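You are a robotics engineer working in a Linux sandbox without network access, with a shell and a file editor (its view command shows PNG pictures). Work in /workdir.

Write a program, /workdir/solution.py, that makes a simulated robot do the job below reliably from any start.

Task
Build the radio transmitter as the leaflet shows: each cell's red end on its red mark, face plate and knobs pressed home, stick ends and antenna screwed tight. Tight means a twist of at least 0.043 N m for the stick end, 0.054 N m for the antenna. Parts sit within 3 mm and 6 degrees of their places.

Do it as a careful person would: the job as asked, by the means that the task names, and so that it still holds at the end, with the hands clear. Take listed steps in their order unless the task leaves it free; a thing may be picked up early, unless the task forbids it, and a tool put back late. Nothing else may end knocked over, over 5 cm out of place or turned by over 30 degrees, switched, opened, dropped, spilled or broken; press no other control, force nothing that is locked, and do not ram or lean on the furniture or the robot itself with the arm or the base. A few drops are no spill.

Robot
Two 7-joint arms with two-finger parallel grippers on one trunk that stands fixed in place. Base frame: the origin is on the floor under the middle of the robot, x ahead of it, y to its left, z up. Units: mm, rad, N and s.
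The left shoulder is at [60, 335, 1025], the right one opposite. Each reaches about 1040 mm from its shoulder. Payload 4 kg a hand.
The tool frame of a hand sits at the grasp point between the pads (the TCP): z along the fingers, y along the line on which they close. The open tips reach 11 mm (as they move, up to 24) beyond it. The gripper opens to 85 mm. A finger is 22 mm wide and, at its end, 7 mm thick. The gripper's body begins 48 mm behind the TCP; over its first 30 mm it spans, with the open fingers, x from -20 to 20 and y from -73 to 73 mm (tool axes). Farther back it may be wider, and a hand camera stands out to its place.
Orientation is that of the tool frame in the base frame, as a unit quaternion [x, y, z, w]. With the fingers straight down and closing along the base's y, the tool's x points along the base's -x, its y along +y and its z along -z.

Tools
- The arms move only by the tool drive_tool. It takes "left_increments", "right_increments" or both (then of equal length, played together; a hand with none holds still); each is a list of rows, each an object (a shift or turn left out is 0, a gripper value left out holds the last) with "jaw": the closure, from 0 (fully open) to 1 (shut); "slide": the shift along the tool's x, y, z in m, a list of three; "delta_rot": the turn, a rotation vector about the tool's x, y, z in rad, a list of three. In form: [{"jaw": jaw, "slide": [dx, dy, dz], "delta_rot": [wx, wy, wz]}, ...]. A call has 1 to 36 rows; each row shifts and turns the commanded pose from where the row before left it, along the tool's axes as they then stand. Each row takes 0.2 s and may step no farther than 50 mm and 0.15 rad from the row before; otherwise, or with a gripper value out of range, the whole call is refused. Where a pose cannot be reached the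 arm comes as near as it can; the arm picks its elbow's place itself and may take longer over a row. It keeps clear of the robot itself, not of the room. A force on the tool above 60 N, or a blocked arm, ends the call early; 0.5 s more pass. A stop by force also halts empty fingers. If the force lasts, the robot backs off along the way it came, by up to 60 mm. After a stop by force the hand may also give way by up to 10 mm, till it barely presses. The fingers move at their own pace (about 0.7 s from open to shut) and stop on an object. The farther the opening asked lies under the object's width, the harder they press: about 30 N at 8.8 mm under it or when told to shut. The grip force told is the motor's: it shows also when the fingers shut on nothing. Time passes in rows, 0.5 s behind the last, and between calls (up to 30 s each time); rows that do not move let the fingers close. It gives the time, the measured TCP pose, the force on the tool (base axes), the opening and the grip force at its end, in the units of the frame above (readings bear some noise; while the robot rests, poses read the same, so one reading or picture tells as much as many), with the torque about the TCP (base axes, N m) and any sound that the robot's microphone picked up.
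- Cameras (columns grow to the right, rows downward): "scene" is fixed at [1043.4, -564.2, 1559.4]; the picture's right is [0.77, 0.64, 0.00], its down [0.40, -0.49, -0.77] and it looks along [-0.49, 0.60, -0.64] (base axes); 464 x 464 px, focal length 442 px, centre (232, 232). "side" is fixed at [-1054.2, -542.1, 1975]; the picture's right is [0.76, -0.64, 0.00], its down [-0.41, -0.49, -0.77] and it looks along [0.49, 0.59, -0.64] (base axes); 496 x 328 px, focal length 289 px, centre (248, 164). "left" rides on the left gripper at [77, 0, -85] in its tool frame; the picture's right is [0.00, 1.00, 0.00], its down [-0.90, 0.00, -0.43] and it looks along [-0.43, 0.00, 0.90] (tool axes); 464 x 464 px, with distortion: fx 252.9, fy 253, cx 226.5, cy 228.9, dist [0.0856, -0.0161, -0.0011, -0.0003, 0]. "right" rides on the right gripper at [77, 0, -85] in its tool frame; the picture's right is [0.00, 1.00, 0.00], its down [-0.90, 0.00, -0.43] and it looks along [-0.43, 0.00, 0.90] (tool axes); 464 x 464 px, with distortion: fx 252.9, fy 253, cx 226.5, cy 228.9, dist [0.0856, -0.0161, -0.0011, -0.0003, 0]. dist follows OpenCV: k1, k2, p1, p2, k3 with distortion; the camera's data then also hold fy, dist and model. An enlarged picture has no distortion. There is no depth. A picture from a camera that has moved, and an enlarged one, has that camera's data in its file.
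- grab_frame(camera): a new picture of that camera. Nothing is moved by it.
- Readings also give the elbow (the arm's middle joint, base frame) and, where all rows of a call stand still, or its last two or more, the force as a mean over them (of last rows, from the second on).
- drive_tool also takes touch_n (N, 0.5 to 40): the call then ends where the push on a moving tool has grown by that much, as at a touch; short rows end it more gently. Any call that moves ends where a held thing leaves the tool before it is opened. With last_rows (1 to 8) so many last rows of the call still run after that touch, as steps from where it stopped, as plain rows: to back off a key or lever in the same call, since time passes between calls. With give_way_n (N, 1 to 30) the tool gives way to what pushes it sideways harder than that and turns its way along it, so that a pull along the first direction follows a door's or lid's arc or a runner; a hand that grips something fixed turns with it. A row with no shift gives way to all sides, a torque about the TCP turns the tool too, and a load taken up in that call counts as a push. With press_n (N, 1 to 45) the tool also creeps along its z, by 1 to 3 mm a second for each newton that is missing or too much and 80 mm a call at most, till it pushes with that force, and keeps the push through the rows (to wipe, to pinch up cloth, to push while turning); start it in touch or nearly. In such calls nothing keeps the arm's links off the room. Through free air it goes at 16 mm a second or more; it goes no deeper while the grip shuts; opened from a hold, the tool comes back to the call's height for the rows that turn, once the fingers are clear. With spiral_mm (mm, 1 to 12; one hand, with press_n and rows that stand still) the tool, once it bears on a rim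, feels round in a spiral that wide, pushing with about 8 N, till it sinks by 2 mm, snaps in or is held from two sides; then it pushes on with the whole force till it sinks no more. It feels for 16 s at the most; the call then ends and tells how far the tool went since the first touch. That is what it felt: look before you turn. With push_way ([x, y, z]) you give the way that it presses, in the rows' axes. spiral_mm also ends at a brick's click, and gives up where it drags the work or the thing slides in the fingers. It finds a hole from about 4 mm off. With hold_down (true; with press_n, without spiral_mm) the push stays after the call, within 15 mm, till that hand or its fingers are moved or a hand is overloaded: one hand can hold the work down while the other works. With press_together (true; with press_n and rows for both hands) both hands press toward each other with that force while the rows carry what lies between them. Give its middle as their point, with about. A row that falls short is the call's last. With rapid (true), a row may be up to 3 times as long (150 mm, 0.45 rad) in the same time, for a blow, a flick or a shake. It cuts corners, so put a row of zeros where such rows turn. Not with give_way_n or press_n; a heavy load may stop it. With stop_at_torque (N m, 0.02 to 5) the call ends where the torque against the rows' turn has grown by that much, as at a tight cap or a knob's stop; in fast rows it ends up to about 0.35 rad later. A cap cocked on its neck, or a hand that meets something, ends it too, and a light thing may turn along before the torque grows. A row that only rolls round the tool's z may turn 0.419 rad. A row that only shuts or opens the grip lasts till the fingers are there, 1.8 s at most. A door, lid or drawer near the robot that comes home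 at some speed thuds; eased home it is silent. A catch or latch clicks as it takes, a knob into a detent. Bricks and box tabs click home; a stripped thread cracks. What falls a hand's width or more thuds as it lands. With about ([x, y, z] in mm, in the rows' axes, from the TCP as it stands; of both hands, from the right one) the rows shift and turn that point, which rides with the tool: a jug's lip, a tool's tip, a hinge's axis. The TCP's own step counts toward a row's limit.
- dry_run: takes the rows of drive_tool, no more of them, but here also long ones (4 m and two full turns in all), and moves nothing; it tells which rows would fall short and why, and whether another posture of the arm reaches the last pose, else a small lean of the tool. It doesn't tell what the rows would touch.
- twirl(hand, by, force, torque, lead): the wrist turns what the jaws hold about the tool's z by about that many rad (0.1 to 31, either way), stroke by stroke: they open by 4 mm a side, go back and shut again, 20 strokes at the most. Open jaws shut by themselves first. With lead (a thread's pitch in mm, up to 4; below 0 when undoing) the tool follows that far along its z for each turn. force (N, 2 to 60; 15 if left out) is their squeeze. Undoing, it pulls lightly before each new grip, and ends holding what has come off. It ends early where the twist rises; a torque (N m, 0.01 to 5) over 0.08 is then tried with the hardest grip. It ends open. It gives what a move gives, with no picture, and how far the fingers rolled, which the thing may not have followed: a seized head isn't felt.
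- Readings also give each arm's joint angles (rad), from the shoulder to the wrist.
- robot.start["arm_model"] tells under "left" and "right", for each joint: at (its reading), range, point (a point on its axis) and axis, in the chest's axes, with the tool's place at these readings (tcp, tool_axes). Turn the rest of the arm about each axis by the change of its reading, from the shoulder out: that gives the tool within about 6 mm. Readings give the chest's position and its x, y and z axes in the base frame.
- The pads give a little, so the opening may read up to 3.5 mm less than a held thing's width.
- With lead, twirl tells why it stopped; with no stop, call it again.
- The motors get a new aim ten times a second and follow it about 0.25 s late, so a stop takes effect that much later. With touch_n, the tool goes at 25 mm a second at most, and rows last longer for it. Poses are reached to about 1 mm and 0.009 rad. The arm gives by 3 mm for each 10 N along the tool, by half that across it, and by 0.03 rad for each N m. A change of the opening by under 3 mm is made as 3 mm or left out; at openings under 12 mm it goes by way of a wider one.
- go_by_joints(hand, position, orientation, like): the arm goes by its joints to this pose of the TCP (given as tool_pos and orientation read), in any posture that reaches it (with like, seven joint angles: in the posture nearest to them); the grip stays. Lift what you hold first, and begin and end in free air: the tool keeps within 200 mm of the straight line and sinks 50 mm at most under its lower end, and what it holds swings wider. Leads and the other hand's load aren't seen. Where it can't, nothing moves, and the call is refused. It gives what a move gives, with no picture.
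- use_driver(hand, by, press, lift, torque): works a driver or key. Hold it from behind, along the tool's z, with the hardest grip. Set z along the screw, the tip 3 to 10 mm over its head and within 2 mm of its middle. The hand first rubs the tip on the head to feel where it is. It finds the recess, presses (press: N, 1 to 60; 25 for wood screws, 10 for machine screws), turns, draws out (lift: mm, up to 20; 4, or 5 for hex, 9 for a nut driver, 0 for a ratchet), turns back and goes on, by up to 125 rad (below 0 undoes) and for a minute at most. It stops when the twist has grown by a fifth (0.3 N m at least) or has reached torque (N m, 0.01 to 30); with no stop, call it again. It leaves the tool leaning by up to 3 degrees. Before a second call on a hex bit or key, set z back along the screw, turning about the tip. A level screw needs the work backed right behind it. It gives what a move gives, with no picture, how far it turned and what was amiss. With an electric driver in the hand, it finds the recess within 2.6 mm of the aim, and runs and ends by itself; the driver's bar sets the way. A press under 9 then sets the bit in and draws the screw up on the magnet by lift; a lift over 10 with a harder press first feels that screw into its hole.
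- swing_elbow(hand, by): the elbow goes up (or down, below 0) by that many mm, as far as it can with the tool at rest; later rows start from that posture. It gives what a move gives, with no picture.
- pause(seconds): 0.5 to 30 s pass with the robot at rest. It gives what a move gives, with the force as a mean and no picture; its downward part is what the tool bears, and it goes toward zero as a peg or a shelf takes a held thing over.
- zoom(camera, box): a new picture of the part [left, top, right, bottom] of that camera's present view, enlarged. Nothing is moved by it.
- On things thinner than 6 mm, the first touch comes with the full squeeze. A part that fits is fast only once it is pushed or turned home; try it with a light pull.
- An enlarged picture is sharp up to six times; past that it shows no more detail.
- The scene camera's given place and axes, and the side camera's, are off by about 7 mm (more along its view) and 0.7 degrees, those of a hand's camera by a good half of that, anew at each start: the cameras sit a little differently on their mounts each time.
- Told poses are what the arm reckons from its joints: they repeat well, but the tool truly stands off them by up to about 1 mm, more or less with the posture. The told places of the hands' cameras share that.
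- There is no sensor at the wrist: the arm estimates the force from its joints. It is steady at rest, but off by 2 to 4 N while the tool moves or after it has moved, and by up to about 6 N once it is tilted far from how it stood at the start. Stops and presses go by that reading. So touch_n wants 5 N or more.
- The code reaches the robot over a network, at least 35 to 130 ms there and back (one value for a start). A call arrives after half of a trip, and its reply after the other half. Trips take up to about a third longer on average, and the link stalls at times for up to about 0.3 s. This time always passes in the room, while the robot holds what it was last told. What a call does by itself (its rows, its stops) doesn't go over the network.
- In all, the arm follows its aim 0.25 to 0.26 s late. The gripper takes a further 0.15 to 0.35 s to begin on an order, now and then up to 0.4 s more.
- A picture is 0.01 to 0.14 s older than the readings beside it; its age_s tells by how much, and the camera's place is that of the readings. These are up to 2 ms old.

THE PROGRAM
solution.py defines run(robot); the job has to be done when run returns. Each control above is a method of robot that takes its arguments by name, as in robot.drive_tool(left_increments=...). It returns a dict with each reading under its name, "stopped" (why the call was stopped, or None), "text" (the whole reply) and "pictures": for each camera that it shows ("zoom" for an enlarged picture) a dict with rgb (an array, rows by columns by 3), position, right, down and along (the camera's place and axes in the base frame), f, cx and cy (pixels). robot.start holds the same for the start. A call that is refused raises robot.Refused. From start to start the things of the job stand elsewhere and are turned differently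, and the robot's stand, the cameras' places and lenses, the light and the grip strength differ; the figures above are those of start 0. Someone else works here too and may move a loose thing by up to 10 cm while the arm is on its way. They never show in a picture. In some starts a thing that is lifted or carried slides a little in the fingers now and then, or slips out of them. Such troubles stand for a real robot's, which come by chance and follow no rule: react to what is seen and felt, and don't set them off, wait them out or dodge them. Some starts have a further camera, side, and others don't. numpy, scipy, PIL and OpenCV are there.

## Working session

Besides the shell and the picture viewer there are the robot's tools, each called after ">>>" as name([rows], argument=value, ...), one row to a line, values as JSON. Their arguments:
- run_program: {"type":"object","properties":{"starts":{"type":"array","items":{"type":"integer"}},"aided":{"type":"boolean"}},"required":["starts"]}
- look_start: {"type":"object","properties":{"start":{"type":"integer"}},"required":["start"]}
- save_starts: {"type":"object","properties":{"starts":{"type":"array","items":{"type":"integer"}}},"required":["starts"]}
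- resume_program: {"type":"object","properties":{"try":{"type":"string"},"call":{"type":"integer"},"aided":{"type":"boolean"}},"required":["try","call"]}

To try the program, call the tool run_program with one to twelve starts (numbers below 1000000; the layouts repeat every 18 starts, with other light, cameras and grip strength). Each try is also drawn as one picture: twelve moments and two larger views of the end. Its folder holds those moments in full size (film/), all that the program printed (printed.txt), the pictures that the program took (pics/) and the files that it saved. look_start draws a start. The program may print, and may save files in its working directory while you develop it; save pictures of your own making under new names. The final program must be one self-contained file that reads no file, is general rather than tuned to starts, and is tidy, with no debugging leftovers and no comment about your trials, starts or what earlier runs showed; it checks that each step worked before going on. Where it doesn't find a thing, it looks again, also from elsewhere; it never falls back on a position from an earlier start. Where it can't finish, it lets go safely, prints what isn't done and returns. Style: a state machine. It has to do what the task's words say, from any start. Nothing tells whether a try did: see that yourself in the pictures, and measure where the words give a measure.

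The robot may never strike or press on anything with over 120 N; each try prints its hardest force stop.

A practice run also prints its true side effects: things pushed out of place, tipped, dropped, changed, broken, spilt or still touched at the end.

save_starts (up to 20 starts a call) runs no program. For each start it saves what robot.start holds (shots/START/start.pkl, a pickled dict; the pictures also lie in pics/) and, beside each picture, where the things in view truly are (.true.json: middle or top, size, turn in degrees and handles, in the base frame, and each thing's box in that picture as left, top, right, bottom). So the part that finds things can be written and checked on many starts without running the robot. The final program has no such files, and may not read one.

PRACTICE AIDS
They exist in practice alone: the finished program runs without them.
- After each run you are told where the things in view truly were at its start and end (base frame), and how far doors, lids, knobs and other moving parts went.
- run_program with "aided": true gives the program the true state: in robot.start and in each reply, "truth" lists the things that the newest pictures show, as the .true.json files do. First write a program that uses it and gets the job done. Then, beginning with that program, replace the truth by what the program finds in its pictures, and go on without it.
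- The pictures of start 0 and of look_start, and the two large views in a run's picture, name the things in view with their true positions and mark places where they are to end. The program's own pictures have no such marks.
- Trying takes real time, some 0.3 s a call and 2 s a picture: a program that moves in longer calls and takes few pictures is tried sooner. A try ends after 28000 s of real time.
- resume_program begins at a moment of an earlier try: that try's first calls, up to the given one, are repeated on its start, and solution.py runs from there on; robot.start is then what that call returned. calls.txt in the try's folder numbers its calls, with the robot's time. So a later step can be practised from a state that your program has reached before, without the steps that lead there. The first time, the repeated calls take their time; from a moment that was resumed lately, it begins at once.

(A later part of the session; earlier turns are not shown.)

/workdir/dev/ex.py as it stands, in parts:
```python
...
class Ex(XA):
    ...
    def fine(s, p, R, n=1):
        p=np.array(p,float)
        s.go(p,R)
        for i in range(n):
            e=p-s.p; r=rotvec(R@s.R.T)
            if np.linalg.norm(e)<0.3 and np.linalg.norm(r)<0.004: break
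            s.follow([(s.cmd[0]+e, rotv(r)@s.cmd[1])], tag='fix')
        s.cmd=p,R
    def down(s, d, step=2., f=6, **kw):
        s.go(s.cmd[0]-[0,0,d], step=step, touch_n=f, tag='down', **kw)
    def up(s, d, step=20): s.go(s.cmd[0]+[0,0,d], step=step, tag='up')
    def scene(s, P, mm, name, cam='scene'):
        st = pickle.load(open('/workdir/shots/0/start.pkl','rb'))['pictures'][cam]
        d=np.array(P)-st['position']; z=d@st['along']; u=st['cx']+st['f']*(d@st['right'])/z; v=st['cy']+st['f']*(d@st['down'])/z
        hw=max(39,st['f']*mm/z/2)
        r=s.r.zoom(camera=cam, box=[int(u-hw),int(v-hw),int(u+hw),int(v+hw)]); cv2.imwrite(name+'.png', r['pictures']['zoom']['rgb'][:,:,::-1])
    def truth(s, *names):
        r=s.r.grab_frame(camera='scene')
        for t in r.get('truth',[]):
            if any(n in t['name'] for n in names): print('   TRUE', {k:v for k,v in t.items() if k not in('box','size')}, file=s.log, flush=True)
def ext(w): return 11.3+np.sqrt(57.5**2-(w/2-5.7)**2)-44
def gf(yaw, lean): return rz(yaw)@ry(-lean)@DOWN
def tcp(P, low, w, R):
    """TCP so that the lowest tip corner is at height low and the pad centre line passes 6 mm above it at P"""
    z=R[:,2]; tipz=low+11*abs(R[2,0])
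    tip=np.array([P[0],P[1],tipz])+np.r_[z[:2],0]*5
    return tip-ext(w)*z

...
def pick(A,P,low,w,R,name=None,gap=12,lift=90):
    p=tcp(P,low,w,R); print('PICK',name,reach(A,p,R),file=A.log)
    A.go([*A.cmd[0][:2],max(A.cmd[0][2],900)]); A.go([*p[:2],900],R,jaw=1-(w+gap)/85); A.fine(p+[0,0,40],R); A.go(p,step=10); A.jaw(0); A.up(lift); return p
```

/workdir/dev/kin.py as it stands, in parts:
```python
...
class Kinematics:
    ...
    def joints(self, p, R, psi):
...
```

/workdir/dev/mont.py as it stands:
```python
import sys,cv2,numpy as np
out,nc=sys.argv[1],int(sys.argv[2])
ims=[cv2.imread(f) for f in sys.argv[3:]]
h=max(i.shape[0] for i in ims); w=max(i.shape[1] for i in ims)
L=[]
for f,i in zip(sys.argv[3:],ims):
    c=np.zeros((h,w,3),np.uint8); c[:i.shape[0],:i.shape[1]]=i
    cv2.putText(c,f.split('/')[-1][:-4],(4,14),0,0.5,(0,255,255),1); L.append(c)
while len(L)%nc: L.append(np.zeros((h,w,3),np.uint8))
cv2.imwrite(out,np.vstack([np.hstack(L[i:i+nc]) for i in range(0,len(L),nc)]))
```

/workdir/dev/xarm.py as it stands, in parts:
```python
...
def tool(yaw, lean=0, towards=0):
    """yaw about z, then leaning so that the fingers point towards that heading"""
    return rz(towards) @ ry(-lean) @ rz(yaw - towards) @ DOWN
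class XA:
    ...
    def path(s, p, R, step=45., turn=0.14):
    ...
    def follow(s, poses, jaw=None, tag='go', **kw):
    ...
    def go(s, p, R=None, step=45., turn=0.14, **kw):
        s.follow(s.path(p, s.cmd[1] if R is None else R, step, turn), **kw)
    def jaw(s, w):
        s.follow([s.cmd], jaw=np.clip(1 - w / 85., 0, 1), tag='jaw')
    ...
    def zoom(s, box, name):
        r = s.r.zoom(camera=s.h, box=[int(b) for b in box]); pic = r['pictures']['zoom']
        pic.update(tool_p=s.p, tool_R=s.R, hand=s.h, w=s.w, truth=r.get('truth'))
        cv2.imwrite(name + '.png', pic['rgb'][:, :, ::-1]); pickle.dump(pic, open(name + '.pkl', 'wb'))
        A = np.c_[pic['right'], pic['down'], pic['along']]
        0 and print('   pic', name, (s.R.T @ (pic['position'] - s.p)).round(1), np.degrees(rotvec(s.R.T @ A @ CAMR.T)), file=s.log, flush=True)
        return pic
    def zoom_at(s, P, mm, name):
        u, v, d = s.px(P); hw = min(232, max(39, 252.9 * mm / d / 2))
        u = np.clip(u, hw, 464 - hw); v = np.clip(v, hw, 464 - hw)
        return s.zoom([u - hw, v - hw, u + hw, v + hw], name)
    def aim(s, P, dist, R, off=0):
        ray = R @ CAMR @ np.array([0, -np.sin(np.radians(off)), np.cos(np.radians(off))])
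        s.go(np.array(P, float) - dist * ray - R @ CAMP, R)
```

```bash
cd /workdir/runs/007_start0; grep -v " go \| up " log.txt | cut -c1-210; python3 ../../dev/mont.py ../../v/m1.png 4 g00.png g01.png g10.png g11.png c00.png c01.png c02.png d2.png
```

```text
PICK gimbal 450.181698246182
r fix t 77.0 [ 523.5 -147.9  833. ] e [ 0.9 -0.2  0.7] [ 0.1  0.5 -0. ] F [-0.5  1.7  0.2] M [-0.09 -0.07 -0.09] w 54.1 0.1 
r jaw t 80.3 [ 522.9 -148.2  792.7] e [-0.1 -0.6 -0.4] [-0.2  0.1 -0. ] F [-1.   2.1  0.6] M [-0.25 -0.15 -0.11] w 42.1 30.1 
   TRUE {'name': 'stick gimbal', 'centre': [528.0, -152.0, 889.0], 'yaw': 56.0, 'tilt': 0, 'foot_top_z': [863.0, 916.0]}
   TRUE {'name': 'stick gimbal', 'centre': [765.0, -220.0, 778.0], 'yaw': -94.0, 'tilt': 0, 'foot_top_z': [752.0, 805.0]}
661.3105715769457
r fix t 86.7 [709.4  42.5 815.4] e [ 0.2  0.1 -0.2] [-0.5 -0.1 -0.1] F [-0.9  1.2 -0.9] M [-0.19 -0.31 -0.14] w 42.1 29.3 
r down t 90.9 [709.4  42.6 796.9] e [0.5 0.6 6.8] [-0.2 -0.  -0. ] F [-0.8  1.4 -0.5] M [-0.25 -0.07  0.09] w 42.1 29.8 stopped in row 17 (right hand): TOUCH
r jaw t 92.1 [710.2  41.1 796.9] e [ 0.8 -1.5  0. ] [ 0.4  0.2 -0.2] F [-0.4 -2.1 -1.4] M [-0.14  0.01 -0.02] w 46.5 0.0 
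   TRUE {'name': 'stick gimbal', 'centre': [715.0, 43.0, 782.0], 'yaw': 90.0, 'tilt': 0, 'foot_top_z': [756.0, 809.0]}
   TRUE {'name': 'stick gimbal', 'centre': [765.0, -220.0, 778.0], 'yaw': -94.0, 'tilt': 0, 'foot_top_z': [752.0, 805.0]}
PICK gimbal 607.8899957889943
r fix t 98.7 [ 758.7 -220.   832.1] e [ 0.8 -1.4 -2.1] [ 0.4 -0.1  0. ] F [0.2 0.  0.1] M [ 0.04  0.09 -0.18] w 54.1 0.0 
r jaw t 101.9 [ 758.3 -219.6  792.3] e [-0.7 -0.  -0.8] [ 0.1 -0.1 -0.3] F [-1.   1.7 -0.2] M [-0.25 -0.15 -0.18] w 42.1 29.2 
   TRUE {'name': 'stick gimbal', 'centre': [715.0, 43.0, 782.0], 'yaw': 90.0, 'tilt': 0, 'foot_top_z': [756.0, 809.0]}
   TRUE {'name': 'stick gimbal', 'centre': [765.0, -221.0, 888.0], 'yaw': -94.0, 'tilt': 0, 'foot_top_z': [862.0, 915.0]}
613.3925921295648
r fix t 107.1 [708.9 -53.  814.2] e [ 0.3 -0.3 -0.6] [ 0.5 -0.1 -0.4] F [ 0.3  1.8 -1.1] M [-0.07  0.05  0.  ] w 42.1 29.7 
r down t 109.7 [709.9 -53.1 807.4] e [ 1.  -1.1 17.3] [ 0.2 -0.  -0.2] F [-1.1  0.7  0.3] M [-0.15 -0.21 -0.12] w 42.1 30.3 stopped in row 9 (right hand): TOUCH
r jaw t 111.0 [709.9 -53.1 807.3] e [ 0.   0.  -0.1] [0. 0. 0.] F [-0.8  0.9 -0.3] M [-0.13 -0.19 -0.12] w 46.7 0.1 
   TRUE {'name': 'stick gimbal', 'centre': [715.0, 43.0, 782.0], 'yaw': 90.0, 'tilt': 0, 'foot_top_z': [756.0, 809.0]}
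   TRUE {'name': 'stick gimbal', 'centre': [717.0, -54.0, 793.0], 'yaw': -90.0, 'tilt': 0, 'foot_top_z': [767.0, 820.0]}
PICK cell 529.7007342319179
r fix t 116.9 [ 570.3 -205.   822.5] e [-0.1 -0.5  0.6] [-0.3  0.2  0.2] F [-1.2  0.9  0.4] M [-0.03 -0.21  0.04] w 29.9 0.1 
r jaw t 119.8 [ 569.8 -204.8  783.1] e [-0.2 -0.8  0.4] [ 0.  -0.1  0.1] F [0.1 0.3 0.4] M [ 0.04 -0.02  0.2 ] w 17.7 29.2 
   TRUE {'name': 'round cell', 'centre': [570.0, -205.0, 870.0], 'yaw': 0.0, 'tilt': 10, 'foot_top_z': [860.0, 881.0]}
   TRUE {'name': 'round cell', 'centre': [570.0, -266.0, 761.0], 'yaw': -180.0, 'tilt': 11, 'foot_top_z': [750.0, 771.0]}
709.8029039330895
r fix t 127.5 [664.2  34.6 809.5] e [ 0.2 -0.8  2.1] [ 0.2 -0.5 -0.2] F [-0.2  0.9  0.8] M [-0.15 -0.03 -0.12] w 17.7 29.4 
r down t 130.7 [663.9  35.7 797.4] e [-0.1  0.7 13.3] [ 0.2 -0.1 -0.3] F [-0.1  0.4  1.4] M [ 0.05 -0.02 -0.02] w 17.7 29.8 stopped in row 13 (right hand): TOUCH
   TRUE {'name': 'round cell', 'centre': [664.0, 35.0, 775.0], 'yaw': -90.0, 'tilt': 10, 'foot_top_z': [764.0, 785.0]}
   TRUE {'name': 'round cell', 'centre': [570.0, -266.0, 761.0], 'yaw': -180.0, 'tilt': 11, 'foot_top_z': [750.0, 771.0]}
r jaw t 132.4 [664.   35.4 797.2] e [ 0.1 -0.3 -0.2] [-0.2  0.4  0. ] F [-0.2  0.2  0.3] M [-0.09  0.   -0.01] w 22.8 0.0 
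   TRUE {'name': 'round cell', 'centre': [664.0, 35.0, 771.0], 'yaw': -90.0, 'tilt': 11, 'foot_top_z': [760.0, 781.0]}
   TRUE {'name': 'round cell', 'centre': [570.0, -266.0, 761.0], 'yaw': -180.0, 'tilt': 11, 'foot_top_z': [750.0, 771.0]}
r jaw t 135.7 [664.2  34.8 845.9] e [ 0.3 -0.9 -1.5] [-0.2  0.4  0. ] F [-0.1  0.9  1. ] M [-0.22 -0.1  -0.07] w 0.0 23.9 
r down t 139.6 [664.7  34.7 803.4] e [ 0.7 -0.3  8.3] [-0.2  0.2  0. ] F [-2.5 -1.3 11.1] M [-0.05  0.01 -0.12] w 0.0 20.3 
   TRUE {'name': 'round cell', 'centre': [664.0, 35.0, 771.0], 'yaw': -90.0, 'tilt': 11, 'foot_top_z': [760.0, 781.0]}
   TRUE {'name': 'round cell', 'centre': [570.0, -266.0, 761.0], 'yaw': -180.0, 'tilt': 11, 'foot_top_z': [750.0, 771.0]}
PICK cell 518.4739799120423
r fix t 146.9 [ 570.  -265.6  822.7] e [ 0.8 -0.1 -0.1] [-0.2  0.5 -0. ] F [0.8 0.1 0.5] M [ 0.01  0.11 -0.06] w 29.9 0.0 
r jaw t 149.5 [ 570.  -265.5  782.2] e [ 0.   0.5 -0.5] [-0.1  0.2 -0.3] F [-0.5 -0.5 -0.6] M [ 0.16 -0.07 -0.14] w 17.7 29.7 
   TRUE {'name': 'round cell', 'centre': [664.0, 35.0, 771.0], 'yaw': -90.0, 'tilt': 11, 'foot_top_z': [760.0, 781.0]}
   TRUE {'name': 'round cell', 'centre': [570.0, -266.0, 871.0], 'yaw': 180.0, 'tilt': 11, 'foot_top_z': [861.0, 882.0]}
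672.1875946726826
r fix t 156.4 [663.8 -44.6 808.7] e [ 0.5 -0.2 -0.2] [-0.1  0.1 -0.2] F [-1.2  1.3 -0.3] M [ 0.   -0.18 -0.02] w 17.7 30.3 
r down t 159.5 [664.1 -44.2 796.9] e [ 0.1  0.8 12.8] [-0.1 -0.1 -0.1] F [-0.3  0.7  0.9] M [-0.06 -0.08 -0.09] w 17.7 30.2 stopped in row 12 (right hand): TOUCH
   TRUE {'name': 'round cell', 'centre': [664.0, 35.0, 771.0], 'yaw': -90.0, 'tilt': 11, 'foot_top_z': [760.0, 781.0]}
   TRUE {'name': 'round cell', 'centre': [664.0, -45.0, 776.0], 'yaw': -90.0, 'tilt': 11, 'foot_top_z': [765.0, 786.0]}
r jaw t 160.8 [664.1 -44.2 796.8] e [ 0.   0.  -0.1] [0. 0. 0.] F [-0.3  1.3  1.2] M [-0.13 -0.12 -0.08] w 22.8 0.0 
   TRUE {'name': 'round cell', 'centre': [664.0, 35.0, 771.0], 'yaw': -90.0, 'tilt': 11, 'foot_top_z': [760.0, 781.0]}
   TRUE {'name': 'round cell', 'centre': [665.0, -45.0, 771.0], 'yaw': -90.0, 'tilt': 11, 'foot_top_z': [760.0, 781.0]}
r jaw t 163.6 [664.5 -44.4 847.1] e [ 0.4 -0.2  0.2] [0. 0. 0.] F [-0.7  0.3  0.7] M [ 0.02 -0.09 -0.16] w 0.0 24.2 
r down t 168.1 [664.7 -44.8 803.3] e [0.7 0.2 8.2] [ 0.1 -0.1  0. ] F [-3.2 -0.7  9.3] M [-0.18  0.17 -0.12] w 0.0 20.3 
   TRUE {'name': 'round cell', 'centre': [664.0, 35.0, 771.0], 'yaw': -90.0, 'tilt': 11, 'foot_top_z': [760.0, 782.0]}
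   TRUE {'name': 'round cell', 'centre': [664.0, -45.0, 771.0], 'yaw': -90.0, 'tilt': 11, 'foot_top_z': [760.0, 781.0]}
PICK disp 647.8631670688537
r fix t 174.9 [ 689.8 -191.6  825.7] e [0.4 0.7 0.3] [-0.1 -0.2  0.1] F [-0.7  0.1  0.3] M [-0.09 -0.09 -0.17] w 66.5 0.1 
r jaw t 178.1 [ 689.6 -191.9  785.4] e [ 0.6  0.1 -0.3] [0.2 0.1 0.1] F [-0.6 -0.1 -0.5] M [ 0.01 -0.03 -0.06] w 54.1 29.9 
   TRUE {'name': 'display module', 'centre': [689.0, -192.0, 875.0], 'yaw': -43.0, 'tilt': 0, 'foot_top_z': [862.0, 888.0]}
r fix t 184.5 [620.    0.6 807.2] e [ 0.5 -0.4  0.4] [ 0.2  0.1 -0. ] F [ 0.3 -0.2 -1.1] M [ 0.02  0.11 -0.04] w 54.1 29.3 
r down t 187.1 [619.7   1.1 797.9] e [-0.3  1.1 15.2] [-0.1  0.1 -0.2] F [ 0.1  0.6 -0.5] M [-0.14 -0.08  0.08] w 54.1 29.8 stopped in row 10 (right hand): TOUCH
r jaw t 188.9 [620.    0.8 798.3] e [ 0.3 -0.3  0.4] [0. 0. 0.] F [-0.6  0.1  1. ] M [-0.05 -0.11 -0.01] w 62.1 0.1 
   TRUE {'name': 'radio module', 'centre': [715.0, -4.0, 766.0], 'yaw': 90.0, 'tilt': 0, 'foot_top_z': [756.0, 777.0]}
   TRUE {'name': 'display module', 'centre': [620.0, 1.0, 769.0], 'yaw': -90.0, 'tilt': 0, 'foot_top_z': [756.0, 782.0]}
   TRUE {'name': 'transmitter case', 'centre': [685.0, -4.0, 775.0], 'yaw': -90.0, 'tilt': 0, 'foot_top_z': [752.0, 799.0]}
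```

View /workdir/v/m1.png

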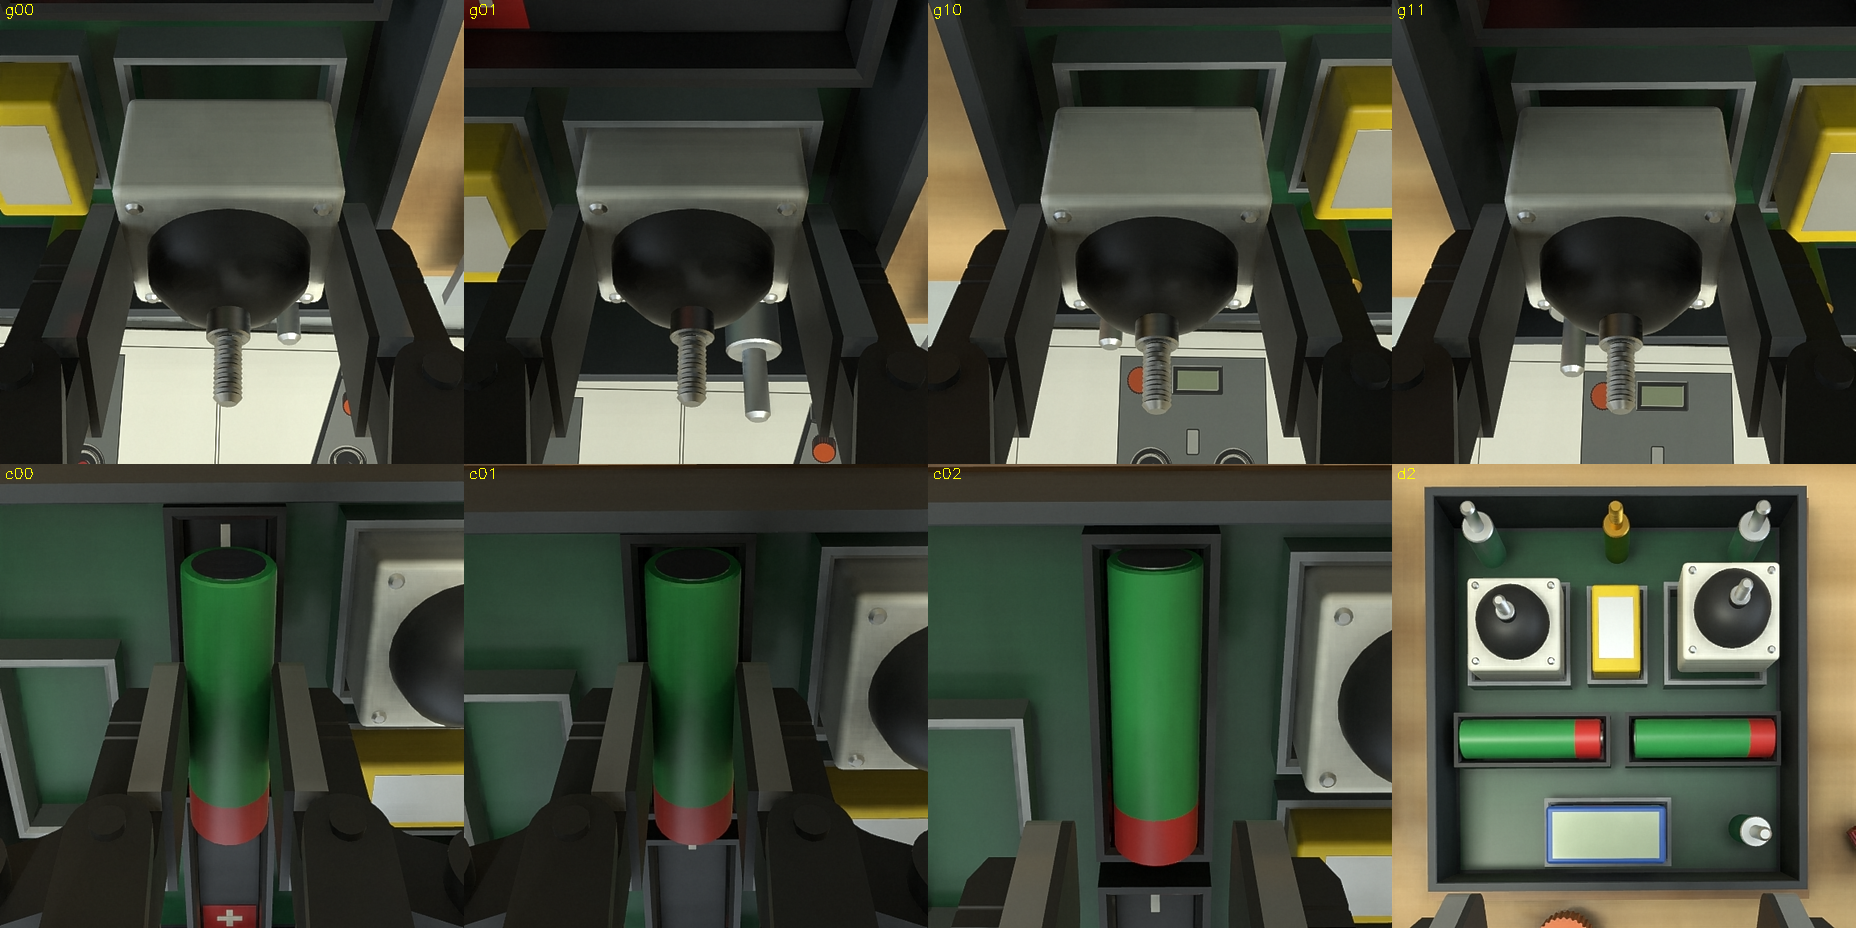

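```bash
cd /workdir; tail -1 runs/007_start0/calls.txt; cat > solution.py <<'EOF'
import sys; sys.path.insert(0,'/workdir/dev')
from ex import *
def run(robot):
    log=open('log.txt','w')
    L,R=Ex(robot,'left',log),Ex(robot,'right',log)
    y0=-4.3
    Rg=gf(0,20); pick(R,[717,-53.5],783,42,Rg,'gimbal',gap=7,lift=20)
    P=tcp([717,y0-47+2],783,42,Rg); R.fine(P+[0,0,5],Rg); R.down(25,step=1.5); R.truth('gimbal')
    R.follow([R.cmd]*2,press_n=12,spiral_mm=4,push_way=(R.R.T@[0,0,-1]).tolist(),tag='spiral'); R.cmd=R.p,R.R; R.truth('gimbal','case')
    R.jaw(46); R.up(80); R.truth('gimbal','case')
    R.go([450,-380,1000],tool(-150))
    Rg=gf(0,20); p=pick(L,[713.7,200],770,12.2,Rg,'plate',lift=80); L.truth('plate'); L.zoom([0,0,464,464],'p0')
    L.go(p+[-25,y0-200,80]); 
    R.aim([685,y0,830],330,tool(-90,60,80),12); R.zoom_at([685,y0,830],260,'p1')
    L.fine(p+[-25,y0-200,18+35],Rg); L.zoom([0,0,464,464],'p2'); R.zoom_at([685,y0,800],260,'p3'); L.truth('plate')
    L.down(45,step=1.5,f=8); L.truth('plate','case'); L.zoom([0,0,464,464],'p4'); R.zoom_at([685,y0,800],260,'p5')
EOF
```

```text
154 195.5 s drive_tool
```

>>> resume_program(try="007_start0", call=154, aided=true)

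```text
start 0: the program ran to its end; ended at 255 s after 38 calls; force stops 0; side effects: tx face is still touched; picture: runs/008_start0/film.png
truly, at the start (base frame, mm): stick gimbal middle [528.0, -151.0, 778.0], turned 56.0 degrees; stick gimbal middle [765.0, -220.0, 778.0], turned -94.0 degrees; radio module middle [705.0, -270.0, 762.0], turned -6.0 degrees; display module middle [689.0, -192.0, 765.0], turned -43.0 degrees; round cell middle [570.0, -204.0, 761.0], turned 0.0 degrees; round cell middle [570.0, -266.0, 761.0], turned -180.0 degrees; stick end middle [609.0, -127.0, 759.0], turned 28.0 degrees; stick end middle [660.0, -277.0, 759.0], turned 163.0 degrees; trim knob middle [534.0, 237.0, 760.0], turned 114.0 degrees; trim knob middle [597.0, 191.0, 760.0], turned 18.0 degrees; face plate middle [710.0, 200.0, 774.0], turned -90.0 degrees; menu knob middle [565.0, 22.0, 760.0], turned 162.0 degrees; antenna middle [780.0, -277.0, 796.0], turned -90.0 degrees; folded teal t-shirt middle [638.0, -435.0, 771.0], turned -89.0 degrees; folded teal t-shirt middle [647.0, -442.0, 750.0], turned -91.0 degrees; gear grease jar middle [590.0, 370.0, 769.0], turned -90.0 degrees
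truly, at the end (base frame, mm): stick gimbal middle [715.0, 42.0, 782.0], turned 90.0 degrees; stick gimbal middle [715.0, -52.0, 782.0], turned -90.0 degrees; stick end middle [611.0, -131.0, 759.0], turned -54.0 degrees; stick end middle [661.0, -273.0, 759.0], turned 80.0 degrees; trim knob middle [534.0, 237.0, 760.0], turned 114.0 degrees; trim knob middle [597.0, 191.0, 760.0], turned 18.0 degrees; face plate middle [685.0, -5.0, 796.0], turned -90.0 degrees; menu knob middle [565.0, 22.0, 760.0], turned 162.0 degrees; antenna middle [780.0, -277.0, 796.0], turned -90.0 degrees; transmitter case middle [685.0, -5.0, 775.0], turned -90.0 degrees; transmitter building board middle [665.0, -5.0, 752.0], turned -90.0 degrees; folded teal t-shirt middle [638.0, -435.0, 771.0], turned -89.0 degrees; transmitter leaflet middle [971.0, 82.0, 873.0], turned -93.0 degrees; folded teal t-shirt middle [647.0, -442.0, 750.0], turned -91.0 degrees; canopy polish bottle middle [665.0, 370.0, 789.0], turned -90.0 degrees; bearing oil bottle middle [740.0, 370.0, 780.0], turned -90.0 degrees
```

```bash
cd /workdir/runs/008_start0; grep -v " go \| up " log.txt | cut -c1-330; tail -1 calls.txt; python3 ../../dev/mont.py ../../v/m1.png 3 p0.png p1.png p2.png p3.png p4.png p5.png
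```

```text
PICK gimbal 615.7141665678378
r fix t 203.9 [711.3 -54.1 848.5] e [ 0.1 -0.5  1.7] [ 0.  -0.2 -0.1] F [ 0.5  0.9 -2.2] M [-0.04 -0.11 -0.07] w 48.8 0.1 
r jaw t 207.0 [710.8 -53.8 808.2] e [-0.1 -0.3  0.1] [-0.2 -0.1  0.2] F [-0.5  1.8 -1. ] M [-0.39 -0.22 -0.07] w 42.1 29.7 
r fix t 209.3 [711.3 -49.7 813.1] e [ 0.6 -0.3  0.1] [ 0.2 -0.2  0.4] F [-0.7  1.4 -1.3] M [-0.27 -0.17 -0.1 ] w 42.1 29.2 
r down t 211.5 [711.2 -49.7 808. ] e [ 0.3 -0.4 19.9] [ 0.1 -0.3  0.2] F [-0.3  1.8  0. ] M [-0.09 -0.22 -0.04] w 42.1 29.3 stopped in row 8 (right hand): TOUCH
   TRUE {'name': 'stick gimbal', 'centre': [715.0, 42.0, 782.0], 'yaw': 90.0, 'tilt': 0, 'foot_top_z': [756.0, 809.0]}
   TRUE {'name': 'stick gimbal', 'centre': [717.0, -50.0, 793.0], 'yaw': -90.0, 'tilt': 0, 'foot_top_z': [767.0, 820.0]}
r spiral t 218.5 [707.8 -52.  797.1] e [ -3.4  -2.3 -10.9] [-0.1  0.2 -0.4] F [0.4 0.4 1.3] M [-0.19 -0.05 -0.02] w 42.1 29.6 stopped in row 2 (right hand): it sank and bears again, or is held from two sides
     ['the right tool went since the first touch: [-3.5, -2.4, -10.7]']
   TRUE {'name': 'stick gimbal', 'centre': [714.0, 41.0, 782.0], 'yaw': 90.0, 'tilt': 0, 'foot_top_z': [756.0, 809.0]}
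   TRUE {'name': 'stick gimbal', 'centre': [714.0, -53.0, 782.0], 'yaw': -90.0, 'tilt': 0, 'foot_top_z': [756.0, 809.0]}
   TRUE {'name': 'transmitter case', 'centre': [684.0, -5.0, 775.0], 'yaw': -90.0, 'tilt': 0, 'foot_top_z': [752.0, 799.0]}
r jaw t 220.1 [707.3 -51.  797. ] e [-0.5  1.  -0.1] [ 0.1 -0.   0. ] F [-0.7  3.9 -1. ] M [-0.09 -0.13 -0.14] w 45.5 0.1 
   TRUE {'name': 'stick gimbal', 'centre': [714.0, 41.0, 782.0], 'yaw': 90.0, 'tilt': 0, 'foot_top_z': [756.0, 809.0]}
   TRUE {'name': 'stick gimbal', 'centre': [714.0, -53.0, 782.0], 'yaw': -90.0, 'tilt': 0, 'foot_top_z': [756.0, 809.0]}
   TRUE {'name': 'transmitter case', 'centre': [684.0, -6.0, 775.0], 'yaw': -90.0, 'tilt': 0, 'foot_top_z': [752.0, 799.0]}
PICK plate 560.1459052573754
l fix t 235.6 [706.9 200.7 836.6] e [ 0.   0.7 -0. ] [ 0.2 -0.1 -0.1] F [-2.4 -1.7 -0.7] M [ 0.25 -0.36  0.07] w 23.9 0.1 
l jaw t 238.3 [706.8 200.  796.1] e [-0.1  0.  -1. ] [0.1 0.1 0. ] F [-2.9 -1.7  0.4] M [ 0.38 -0.41  0.17] w 14.0 29.5 
   TRUE {'name': 'face plate', 'centre': [710.0, 200.0, 856.0], 'yaw': -90.0, 'tilt': 0, 'foot_top_z': [845.0, 866.0]}
l fix t 248.2 [681.6  -4.7 849.8] e [ 0.1 -0.2 -1. ] [-0.3  0.2  0.2] F [-2.6 -1.  -2. ] M [ 0.35 -0.37  0.11] w 14.0 30.2 
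   TRUE {'name': 'face plate', 'centre': [685.0, -5.0, 829.0], 'yaw': -90.0, 'tilt': 0, 'foot_top_z': [818.0, 840.0]}
l down t 254.7 [682.3  -4.9 817.2] e [ 0.4 -0.6 12.1] [-0.  -0.   0.1] F [-4.  -1.3 -0.1] M [ 0.41 -0.56  0.18] w 14.0 28.7 stopped in row 28 (left hand): TOUCH
   TRUE {'name': 'face plate', 'centre': [685.0, -5.0, 796.0], 'yaw': -90.0, 'tilt': 0, 'foot_top_z': [785.0, 806.0]}
   TRUE {'name': 'transmitter case', 'centre': [685.0, -5.0, 775.0], 'yaw': -90.0, 'tilt': 0, 'foot_top_z': [752.0, 799.0]}
192 255.0 s zoom
```

View /workdir/v/m1.png

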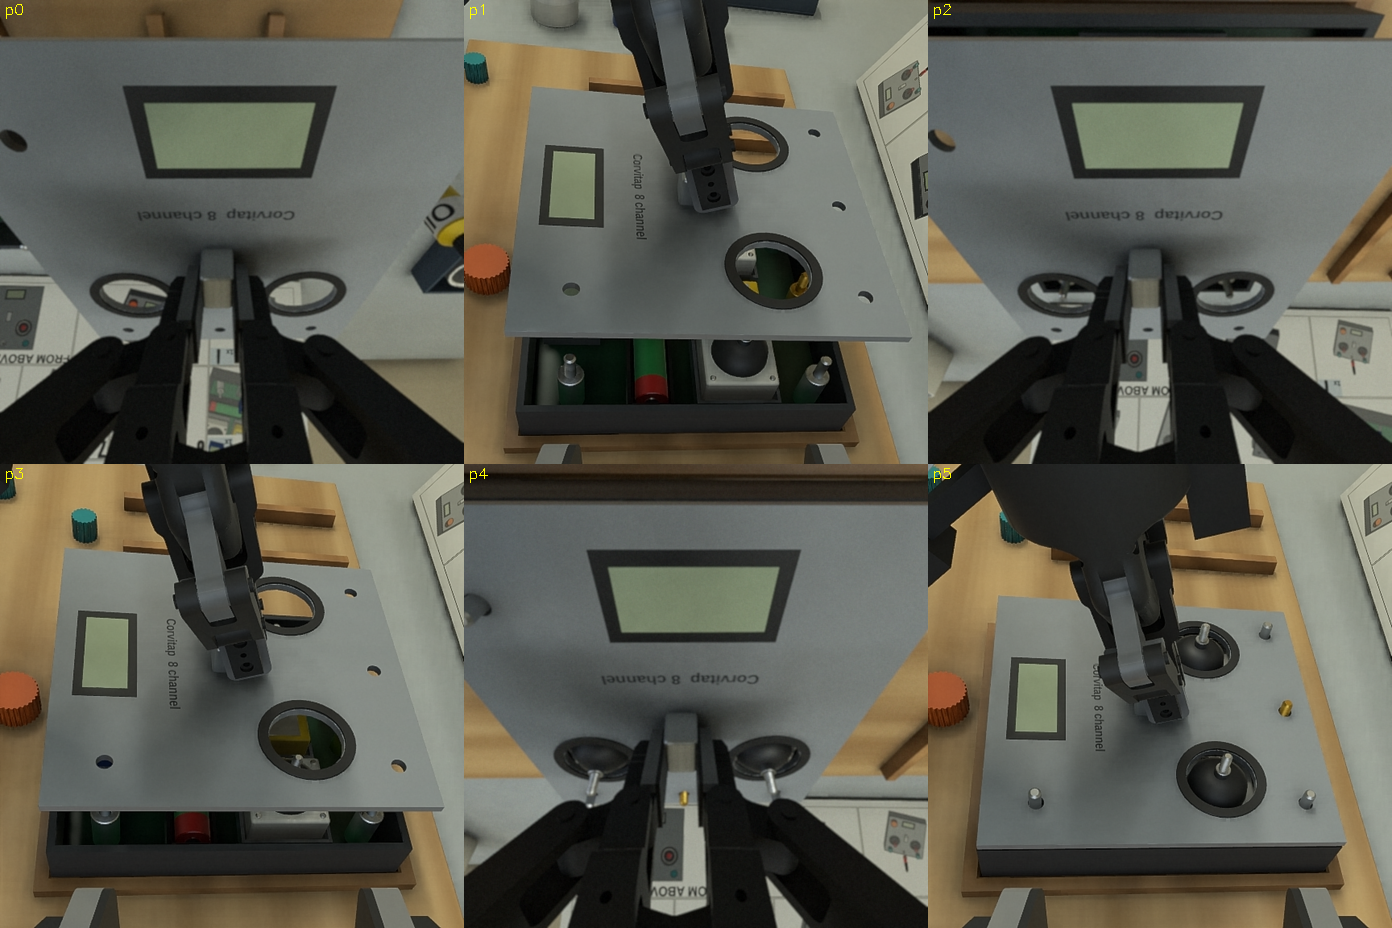

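```bash
cd /workdir; cat > solution.py <<'EOF'
import sys; sys.path.insert(0,'/workdir/dev')
from ex import *
def run(robot):
    log=open('log.txt','w')
    L,R=Ex(robot,'left',log),Ex(robot,'right',log)
    y0=-5
    for f in (8,14,20,28):
        L.follow([L.cmd]*5,press_n=f,push_way=(L.R.T@[0,0,-1]).tolist(),tag='press%d'%f); L.cmd=L.p,L.R; L.truth('plate')
    L.jaw(22); L.up(80); L.truth('plate','case'); R.zoom_at([685,y0,790],260,'p5')
    L.go([450,380,1000],tool(150))
    for i,P in enumerate(([611,-131,759],[661,-273,759])):
        R.aim(P,200,tool(-180,25),0); R.zoom_at(P,60,f's{i}')
        print(repr(R.p),file=log)
    R.truth('stick end')
EOF
```

```text
(no output)
```

>>> resume_program(try="008_start0", call=192, aided=true)

```text
start 0: the program ran to its end; ended at 276 s after 18 calls; force stops 0; side effects: none; picture: runs/009_start0/film.png
truly, at the start (base frame, mm): stick gimbal middle [528.0, -151.0, 778.0], turned 56.0 degrees; stick gimbal middle [765.0, -220.0, 778.0], turned -94.0 degrees; radio module middle [705.0, -270.0, 762.0], turned -6.0 degrees; display module middle [689.0, -192.0, 765.0], turned -43.0 degrees; round cell middle [570.0, -204.0, 761.0], turned 0.0 degrees; round cell middle [570.0, -266.0, 761.0], turned -180.0 degrees; stick end middle [609.0, -127.0, 759.0], turned 28.0 degrees; stick end middle [660.0, -277.0, 759.0], turned 163.0 degrees; trim knob middle [534.0, 237.0, 760.0], turned 114.0 degrees; trim knob middle [597.0, 191.0, 760.0], turned 18.0 degrees; face plate middle [710.0, 200.0, 774.0], turned -90.0 degrees; menu knob middle [565.0, 22.0, 760.0], turned 162.0 degrees; antenna middle [780.0, -277.0, 796.0], turned -90.0 degrees; folded teal t-shirt middle [638.0, -435.0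, 771.0], turned -89.0 degrees; folded teal t-shirt middle [647.0, -442.0, 750.0], turned -91.0 degrees; gear grease jar middle [590.0, 370.0, 769.0], turned -90.0 degrees
truly, at the end (base frame, mm): stick gimbal middle [715.0, 41.0, 782.0], turned 90.0 degrees; stick gimbal middle [715.0, -52.0, 782.0], turned -90.0 degrees; stick end middle [611.0, -131.0, 759.0], turned -54.0 degrees; stick end middle [661.0, -273.0, 759.0], turned 80.0 degrees; trim knob middle [534.0, 237.0, 760.0], turned 114.0 degrees; trim knob middle [597.0, 191.0, 760.0], turned 18.0 degrees; face plate middle [686.0, -5.0, 795.0], turned -90.0 degrees; menu knob middle [565.0, 22.0, 760.0], turned 162.0 degrees; antenna middle [780.0, -277.0, 796.0], turned -90.0 degrees; folded teal t-shirt middle [638.0, -435.0, 771.0], turned -89.0 degrees; folded teal t-shirt middle [647.0, -442.0, 750.0], turned -91.0 degrees; gear grease jar middle [590.0, 370.0, 769.0], turned -90.0 degrees; transmitter case middle [686.0, -5.0, 775.0], turned -90.0 degrees; canopy polish bottle middle [665.0, 370.0, 789.0], turned -90.0 degrees; transmitter building board middle [665.0, -5.0, 752.0], turned -90.0 degrees; red towel middle [680.0, 537.0, 763.0], its own corners [[632.0, 520.0, 745.0], [622.0, 455.0, 746.0], [742.0, 552.0, 745.0], [727.0, 639.0, 752.0]], 21% lying open
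```

```bash
cd /workdir/runs/009_start0; grep -v " go \| up " log.txt | cut -c1-330; tail -1 calls.txt; python3 ../../dev/mont.py ../../v/m1.png 3 p5.png s0.png s1.png
```

```text
l press8 t 256.6 [682.2  -5.4 817. ] e [ 0.  -0.1 -0.1] [-0.1 -0.  -0. ] F [-4.2 -1.4  6.5] M [ 0.47 -0.42  0.18] w 14.0 29.8 
   TRUE {'name': 'face plate', 'centre': [685.0, -5.0, 796.0], 'yaw': -90.0, 'tilt': 0, 'foot_top_z': [785.0, 806.0]}
l press14 t 258.3 [682.4  -5.5 816.9] e [ 0.2 -0.1 -0.1] [0. 0. 0.] F [-6.2 -0.1 12.7] M [ 0.5  -0.32  0.19] w 14.0 30.1 
   TRUE {'name': 'face plate', 'centre': [686.0, -5.0, 796.0], 'yaw': -90.0, 'tilt': 0, 'foot_top_z': [785.0, 806.0]}
l press20 t 259.9 [682.4  -5.5 816.1] e [ 0.   0.  -0.8] [ 0.  -0.2  0. ] F [-8.7  1.3 18.9] M [ 0.55 -0.32  0.19] w 14.0 30.4 
     ['heard: snap']
   TRUE {'name': 'face plate', 'centre': [686.0, -5.0, 795.0], 'yaw': -90.0, 'tilt': 0, 'foot_top_z': [784.0, 805.0]}
l press28 t 261.6 [682.6  -5.6 816. ] e [ 0.2 -0.1 -0.1] [-0.1 -0.5 -0. ] F [-12.8   3.5  26.6] M [ 0.6  -0.4   0.17] w 14.0 30.0 
   TRUE {'name': 'face plate', 'centre': [686.0, -5.0, 795.0], 'yaw': -90.0, 'tilt': 0, 'foot_top_z': [784.0, 805.0]}
l jaw t 263.7 [682.2  -5.5 816. ] e [-0.4  0.1  0. ] [0. 0. 0.] F [-3.5 -1.8 -0.7] M [ 0.44 -0.53  0.19] w 22.3 0.0 
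   TRUE {'name': 'face plate', 'centre': [686.0, -5.0, 795.0], 'yaw': -90.0, 'tilt': 0, 'foot_top_z': [784.0, 805.0]}
   TRUE {'name': 'transmitter case', 'centre': [686.0, -5.0, 775.0], 'yaw': -90.0, 'tilt': 0, 'foot_top_z': [752.0, 799.0]}
array([ 578. , -130.9,  849.5])
array([ 628.1, -272.8,  849.2])
   TRUE {'name': 'stick end', 'centre': [611.0, -131.0, 759.0], 'yaw': -54.0, 'tilt': 87, 'foot_top_z': [748.0, 770.0]}
   TRUE {'name': 'stick end', 'centre': [661.0, -273.0, 759.0], 'yaw': 80.0, 'tilt': 87, 'foot_top_z': [748.0, 770.0]}
210 276.1 s grab_frame
```

View /workdir/v/m1.png

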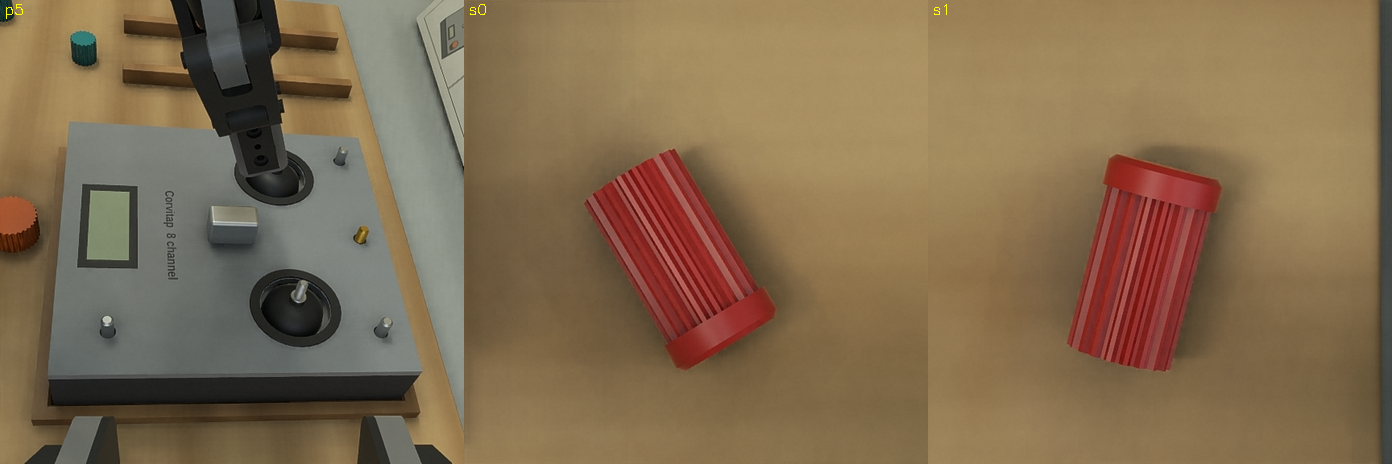

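```bash
cd /workdir; cat > solution.py <<'EOF'
import sys; sys.path.insert(0,'/workdir/dev')
from ex import *
def run(robot):
    log=open('log.txt','w')
    L,R=Ex(robot,'left',log),Ex(robot,'right',log)
    C=np.array([611,-131,759.]); a=rz(-150)@[1,0,0]
    Rg=tool(30-180,50,30)
    corner=C+a*7.5; corner[2]=753.5
    x=Rg[:,0]*np.sign(Rg[2,0]); p=corner+11*x-ext(15)*Rg[:,2]
    print(R.k.joints(p,Rg,R.psi),file=log)
    R.go(p+[0,0,80],Rg,jaw=1-27/85); R.fine(p+[0,0,20],Rg); R.down(20,step=2); R.zoom_at(C,70,'t0'); R.scene(C+[0,0,30],250,'t1'); R.jaw(0); R.zoom_at(C,70,'t2'); 
    g=R.R.T@(C-R.p); ax=R.R.T@a
    R.up(80); R.truth('stick end')
    Rp=tool(0,40,0)
    print('axis',Rp@ax,file=log)
    T=np.array([700,-190,764.5]); p=T-Rp@g
    R.go(p+[0,0,80],Rp); R.fine(p+[0,0,10],Rp); R.zoom_at(T+[0,0,10],70,'t3'); R.down(14,step=1); R.zoom_at(T,70,'t4'); R.scene(T+[0,0,30],250,'t5'); R.truth('stick end'); R.jaw(25); R.up(60); R.truth('stick end')
EOF
```

```text
(no output)
```

>>> resume_program(try="009_start0", call=210, aided=true)

```text
start 0: the program ran to its end; ended at 299 s after 21 calls; force stops 0; side effects: none; picture: runs/010_start0/film.png
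truly, at the start (base frame, mm): stick gimbal middle [528.0, -151.0, 778.0], turned 56.0 degrees; stick gimbal middle [765.0, -220.0, 778.0], turned -94.0 degrees; radio module middle [705.0, -270.0, 762.0], turned -6.0 degrees; display module middle [689.0, -192.0, 765.0], turned -43.0 degrees; round cell middle [570.0, -204.0, 761.0], turned 0.0 degrees; round cell middle [570.0, -266.0, 761.0], turned -180.0 degrees; stick end middle [609.0, -127.0, 759.0], turned 28.0 degrees; stick end middle [660.0, -277.0, 759.0], turned 163.0 degrees; trim knob middle [534.0, 237.0, 760.0], turned 114.0 degrees; trim knob middle [597.0, 191.0, 760.0], turned 18.0 degrees; face plate middle [710.0, 200.0, 774.0], turned -90.0 degrees; menu knob middle [565.0, 22.0, 760.0], turned 162.0 degrees; antenna middle [780.0, -277.0, 796.0], turned -90.0 degrees; folded teal t-shirt middle [638.0, -435.0, 771.0], turned -89.0 degrees; folded teal t-shirt middle [647.0, -442.0, 750.0], turned -91.0 degrees; gear grease jar middle [590.0, 370.0, 769.0], turned -90.0 degrees
truly, at the end (base frame, mm): stick gimbal middle [715.0, 41.0, 782.0], turned 90.0 degrees; stick gimbal middle [715.0, -52.0, 782.0], turned -90.0 degrees; stick end middle [700.0, -191.0, 764.0], turned 148.0 degrees; stick end middle [661.0, -273.0, 759.0], turned 80.0 degrees; trim knob middle [534.0, 237.0, 760.0], turned 114.0 degrees; trim knob middle [597.0, 191.0, 760.0], turned 18.0 degrees; face plate middle [686.0, -5.0, 795.0], turned -90.0 degrees; menu knob middle [565.0, 22.0, 760.0], turned 162.0 degrees; antenna middle [780.0, -277.0, 796.0], turned -90.0 degrees; transmitter case middle [686.0, -5.0, 775.0], turned -90.0 degrees; transmitter building board middle [665.0, -5.0, 752.0], turned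 -90.0 degrees; gear grease jar middle [590.0, 370.0, 769.0], turned -90.0 degrees; folded teal t-shirt middle [638.0, -435.0, 771.0], turned -89.0 degrees; folded teal t-shirt middle [647.0, -442.0, 750.0], turned -91.0 degrees; canopy polish bottle middle [665.0, 370.0, 789.0], turned -90.0 degrees; red towel middle [680.0, 537.0, 763.0], its own corners [[632.0, 520.0, 745.0], [622.0, 455.0, 746.0], [742.0, 552.0, 745.0], [727.0, 639.0, 752.0]], 21% lying open
```

```bash
cd /workdir/runs/010_start0; grep -v " up " log.txt | cut -c1-330; tail -1 calls.txt; python3 ../../dev/mont.py ../../v/m1.png 3 t?.png
```

```text
(array([ 0.34,  0.9 ,  0.18,  2.22, -2.74,  0.89,  2.96]), array(339.89))
r go t 278.3 [ 593.4 -140.6  857.9] e [-0.8  0.1  0.1] [-0.2  0.1  0.2] F [ 0.5  1.1 -0.3] M [-0.12 -0.17  0.14] w 26.9 0.0 
r go t 279.3 [ 593.9 -140.8  798.1] e [-0.3 -0.1  0.3] [-0.   0.1  0.2] F [ 0.8  1.7 -0.7] M [-0.21 -0.18  0.04] w 26.9 0.0 
r fix t 280.0 [ 594.  -140.9  798.2] e [-0.5 -0.3  0.6] [ 0.2 -0.1  0.3] F [0.8 2.2 0.2] M [-0.34 -0.21 -0.08] w 26.9 0.0 
r down t 282.6 [ 595.  -140.4  777.8] e [ 0.8  0.3 -0. ] [ 0.2 -0.2  0.1] F [-0.1  2.5  0.4] M [-0.34 -0.09 -0.15] w 26.9 0.0 
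r jaw t 284.0 [ 594.9 -140.4  777.7] e [ 0.7  0.3 -0.1] [ 0.2 -0.2  0.1] F [0.1 2.2 0.4] M [-0.31 -0.12 -0.12] w 14.7 30.1 
   TRUE {'name': 'stick end', 'centre': [611.0, -131.0, 839.0], 'yaw': -54.0, 'tilt': 86, 'foot_top_z': [828.0, 850.0]}
   TRUE {'name': 'stick end', 'centre': [661.0, -273.0, 759.0], 'yaw': 80.0, 'tilt': 87, 'foot_top_z': [748.0, 770.0]}
axis [-0. -0.  1.]
r go t 290.8 [ 681.8 -189.3  863.6] e [0.6 0.7 0.5] [ 0.1 -0.3  0. ] F [ 0.4  2.8 -0.3] M [-0.16 -0.02 -0.35] w 14.7 29.6 
r go t 291.8 [ 682.1 -189.7  793.5] e [0.9 0.3 0.4] [ 0.  -0.2 -0.1] F [ 0.5  2.9 -0.6] M [-0.37 -0.18 -0.28] w 14.7 30.6 
r fix t 292.6 [ 681.  -190.4  792.7] e [ 0.7 -0.1  0.1] [ 0.1 -0.5 -0.2] F [-0.2  1.  -0.3] M [ 0.05 -0.12  0.06] w 14.7 30.1 
r down t 296.1 [ 681.  -189.7  784.3] e [-0.2  0.3  5.2] [ 0.  -0.2 -0.1] F [-0.7  3.   0.6] M [-0.36 -0.11 -0.23] w 14.7 29.4 stopped in row 14 (right hand): TOUCH
   TRUE {'name': 'stick end', 'centre': [699.0, -191.0, 765.0], 'yaw': 148.0, 'tilt': 3, 'foot_top_z': [752.0, 778.0]}
   TRUE {'name': 'stick end', 'centre': [661.0, -273.0, 759.0], 'yaw': 80.0, 'tilt': 87, 'foot_top_z': [748.0, 770.0]}
r jaw t 297.5 [ 681.  -189.8  784.2] e [ 0.  -0.1 -0.1] [0. 0. 0.] F [-0.2  2.9  0. ] M [-0.35 -0.11 -0.22] w 25.5 0.1 
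   TRUE {'name': 'stick end', 'centre': [700.0, -191.0, 764.0], 'yaw': 148.0, 'tilt': 0, 'foot_top_z': [752.0, 777.0]}
   TRUE {'name': 'stick end', 'centre': [661.0, -273.0, 759.0], 'yaw': 80.0, 'tilt': 87, 'foot_top_z': [748.0, 770.0]}
231 298.8 s grab_frame
```

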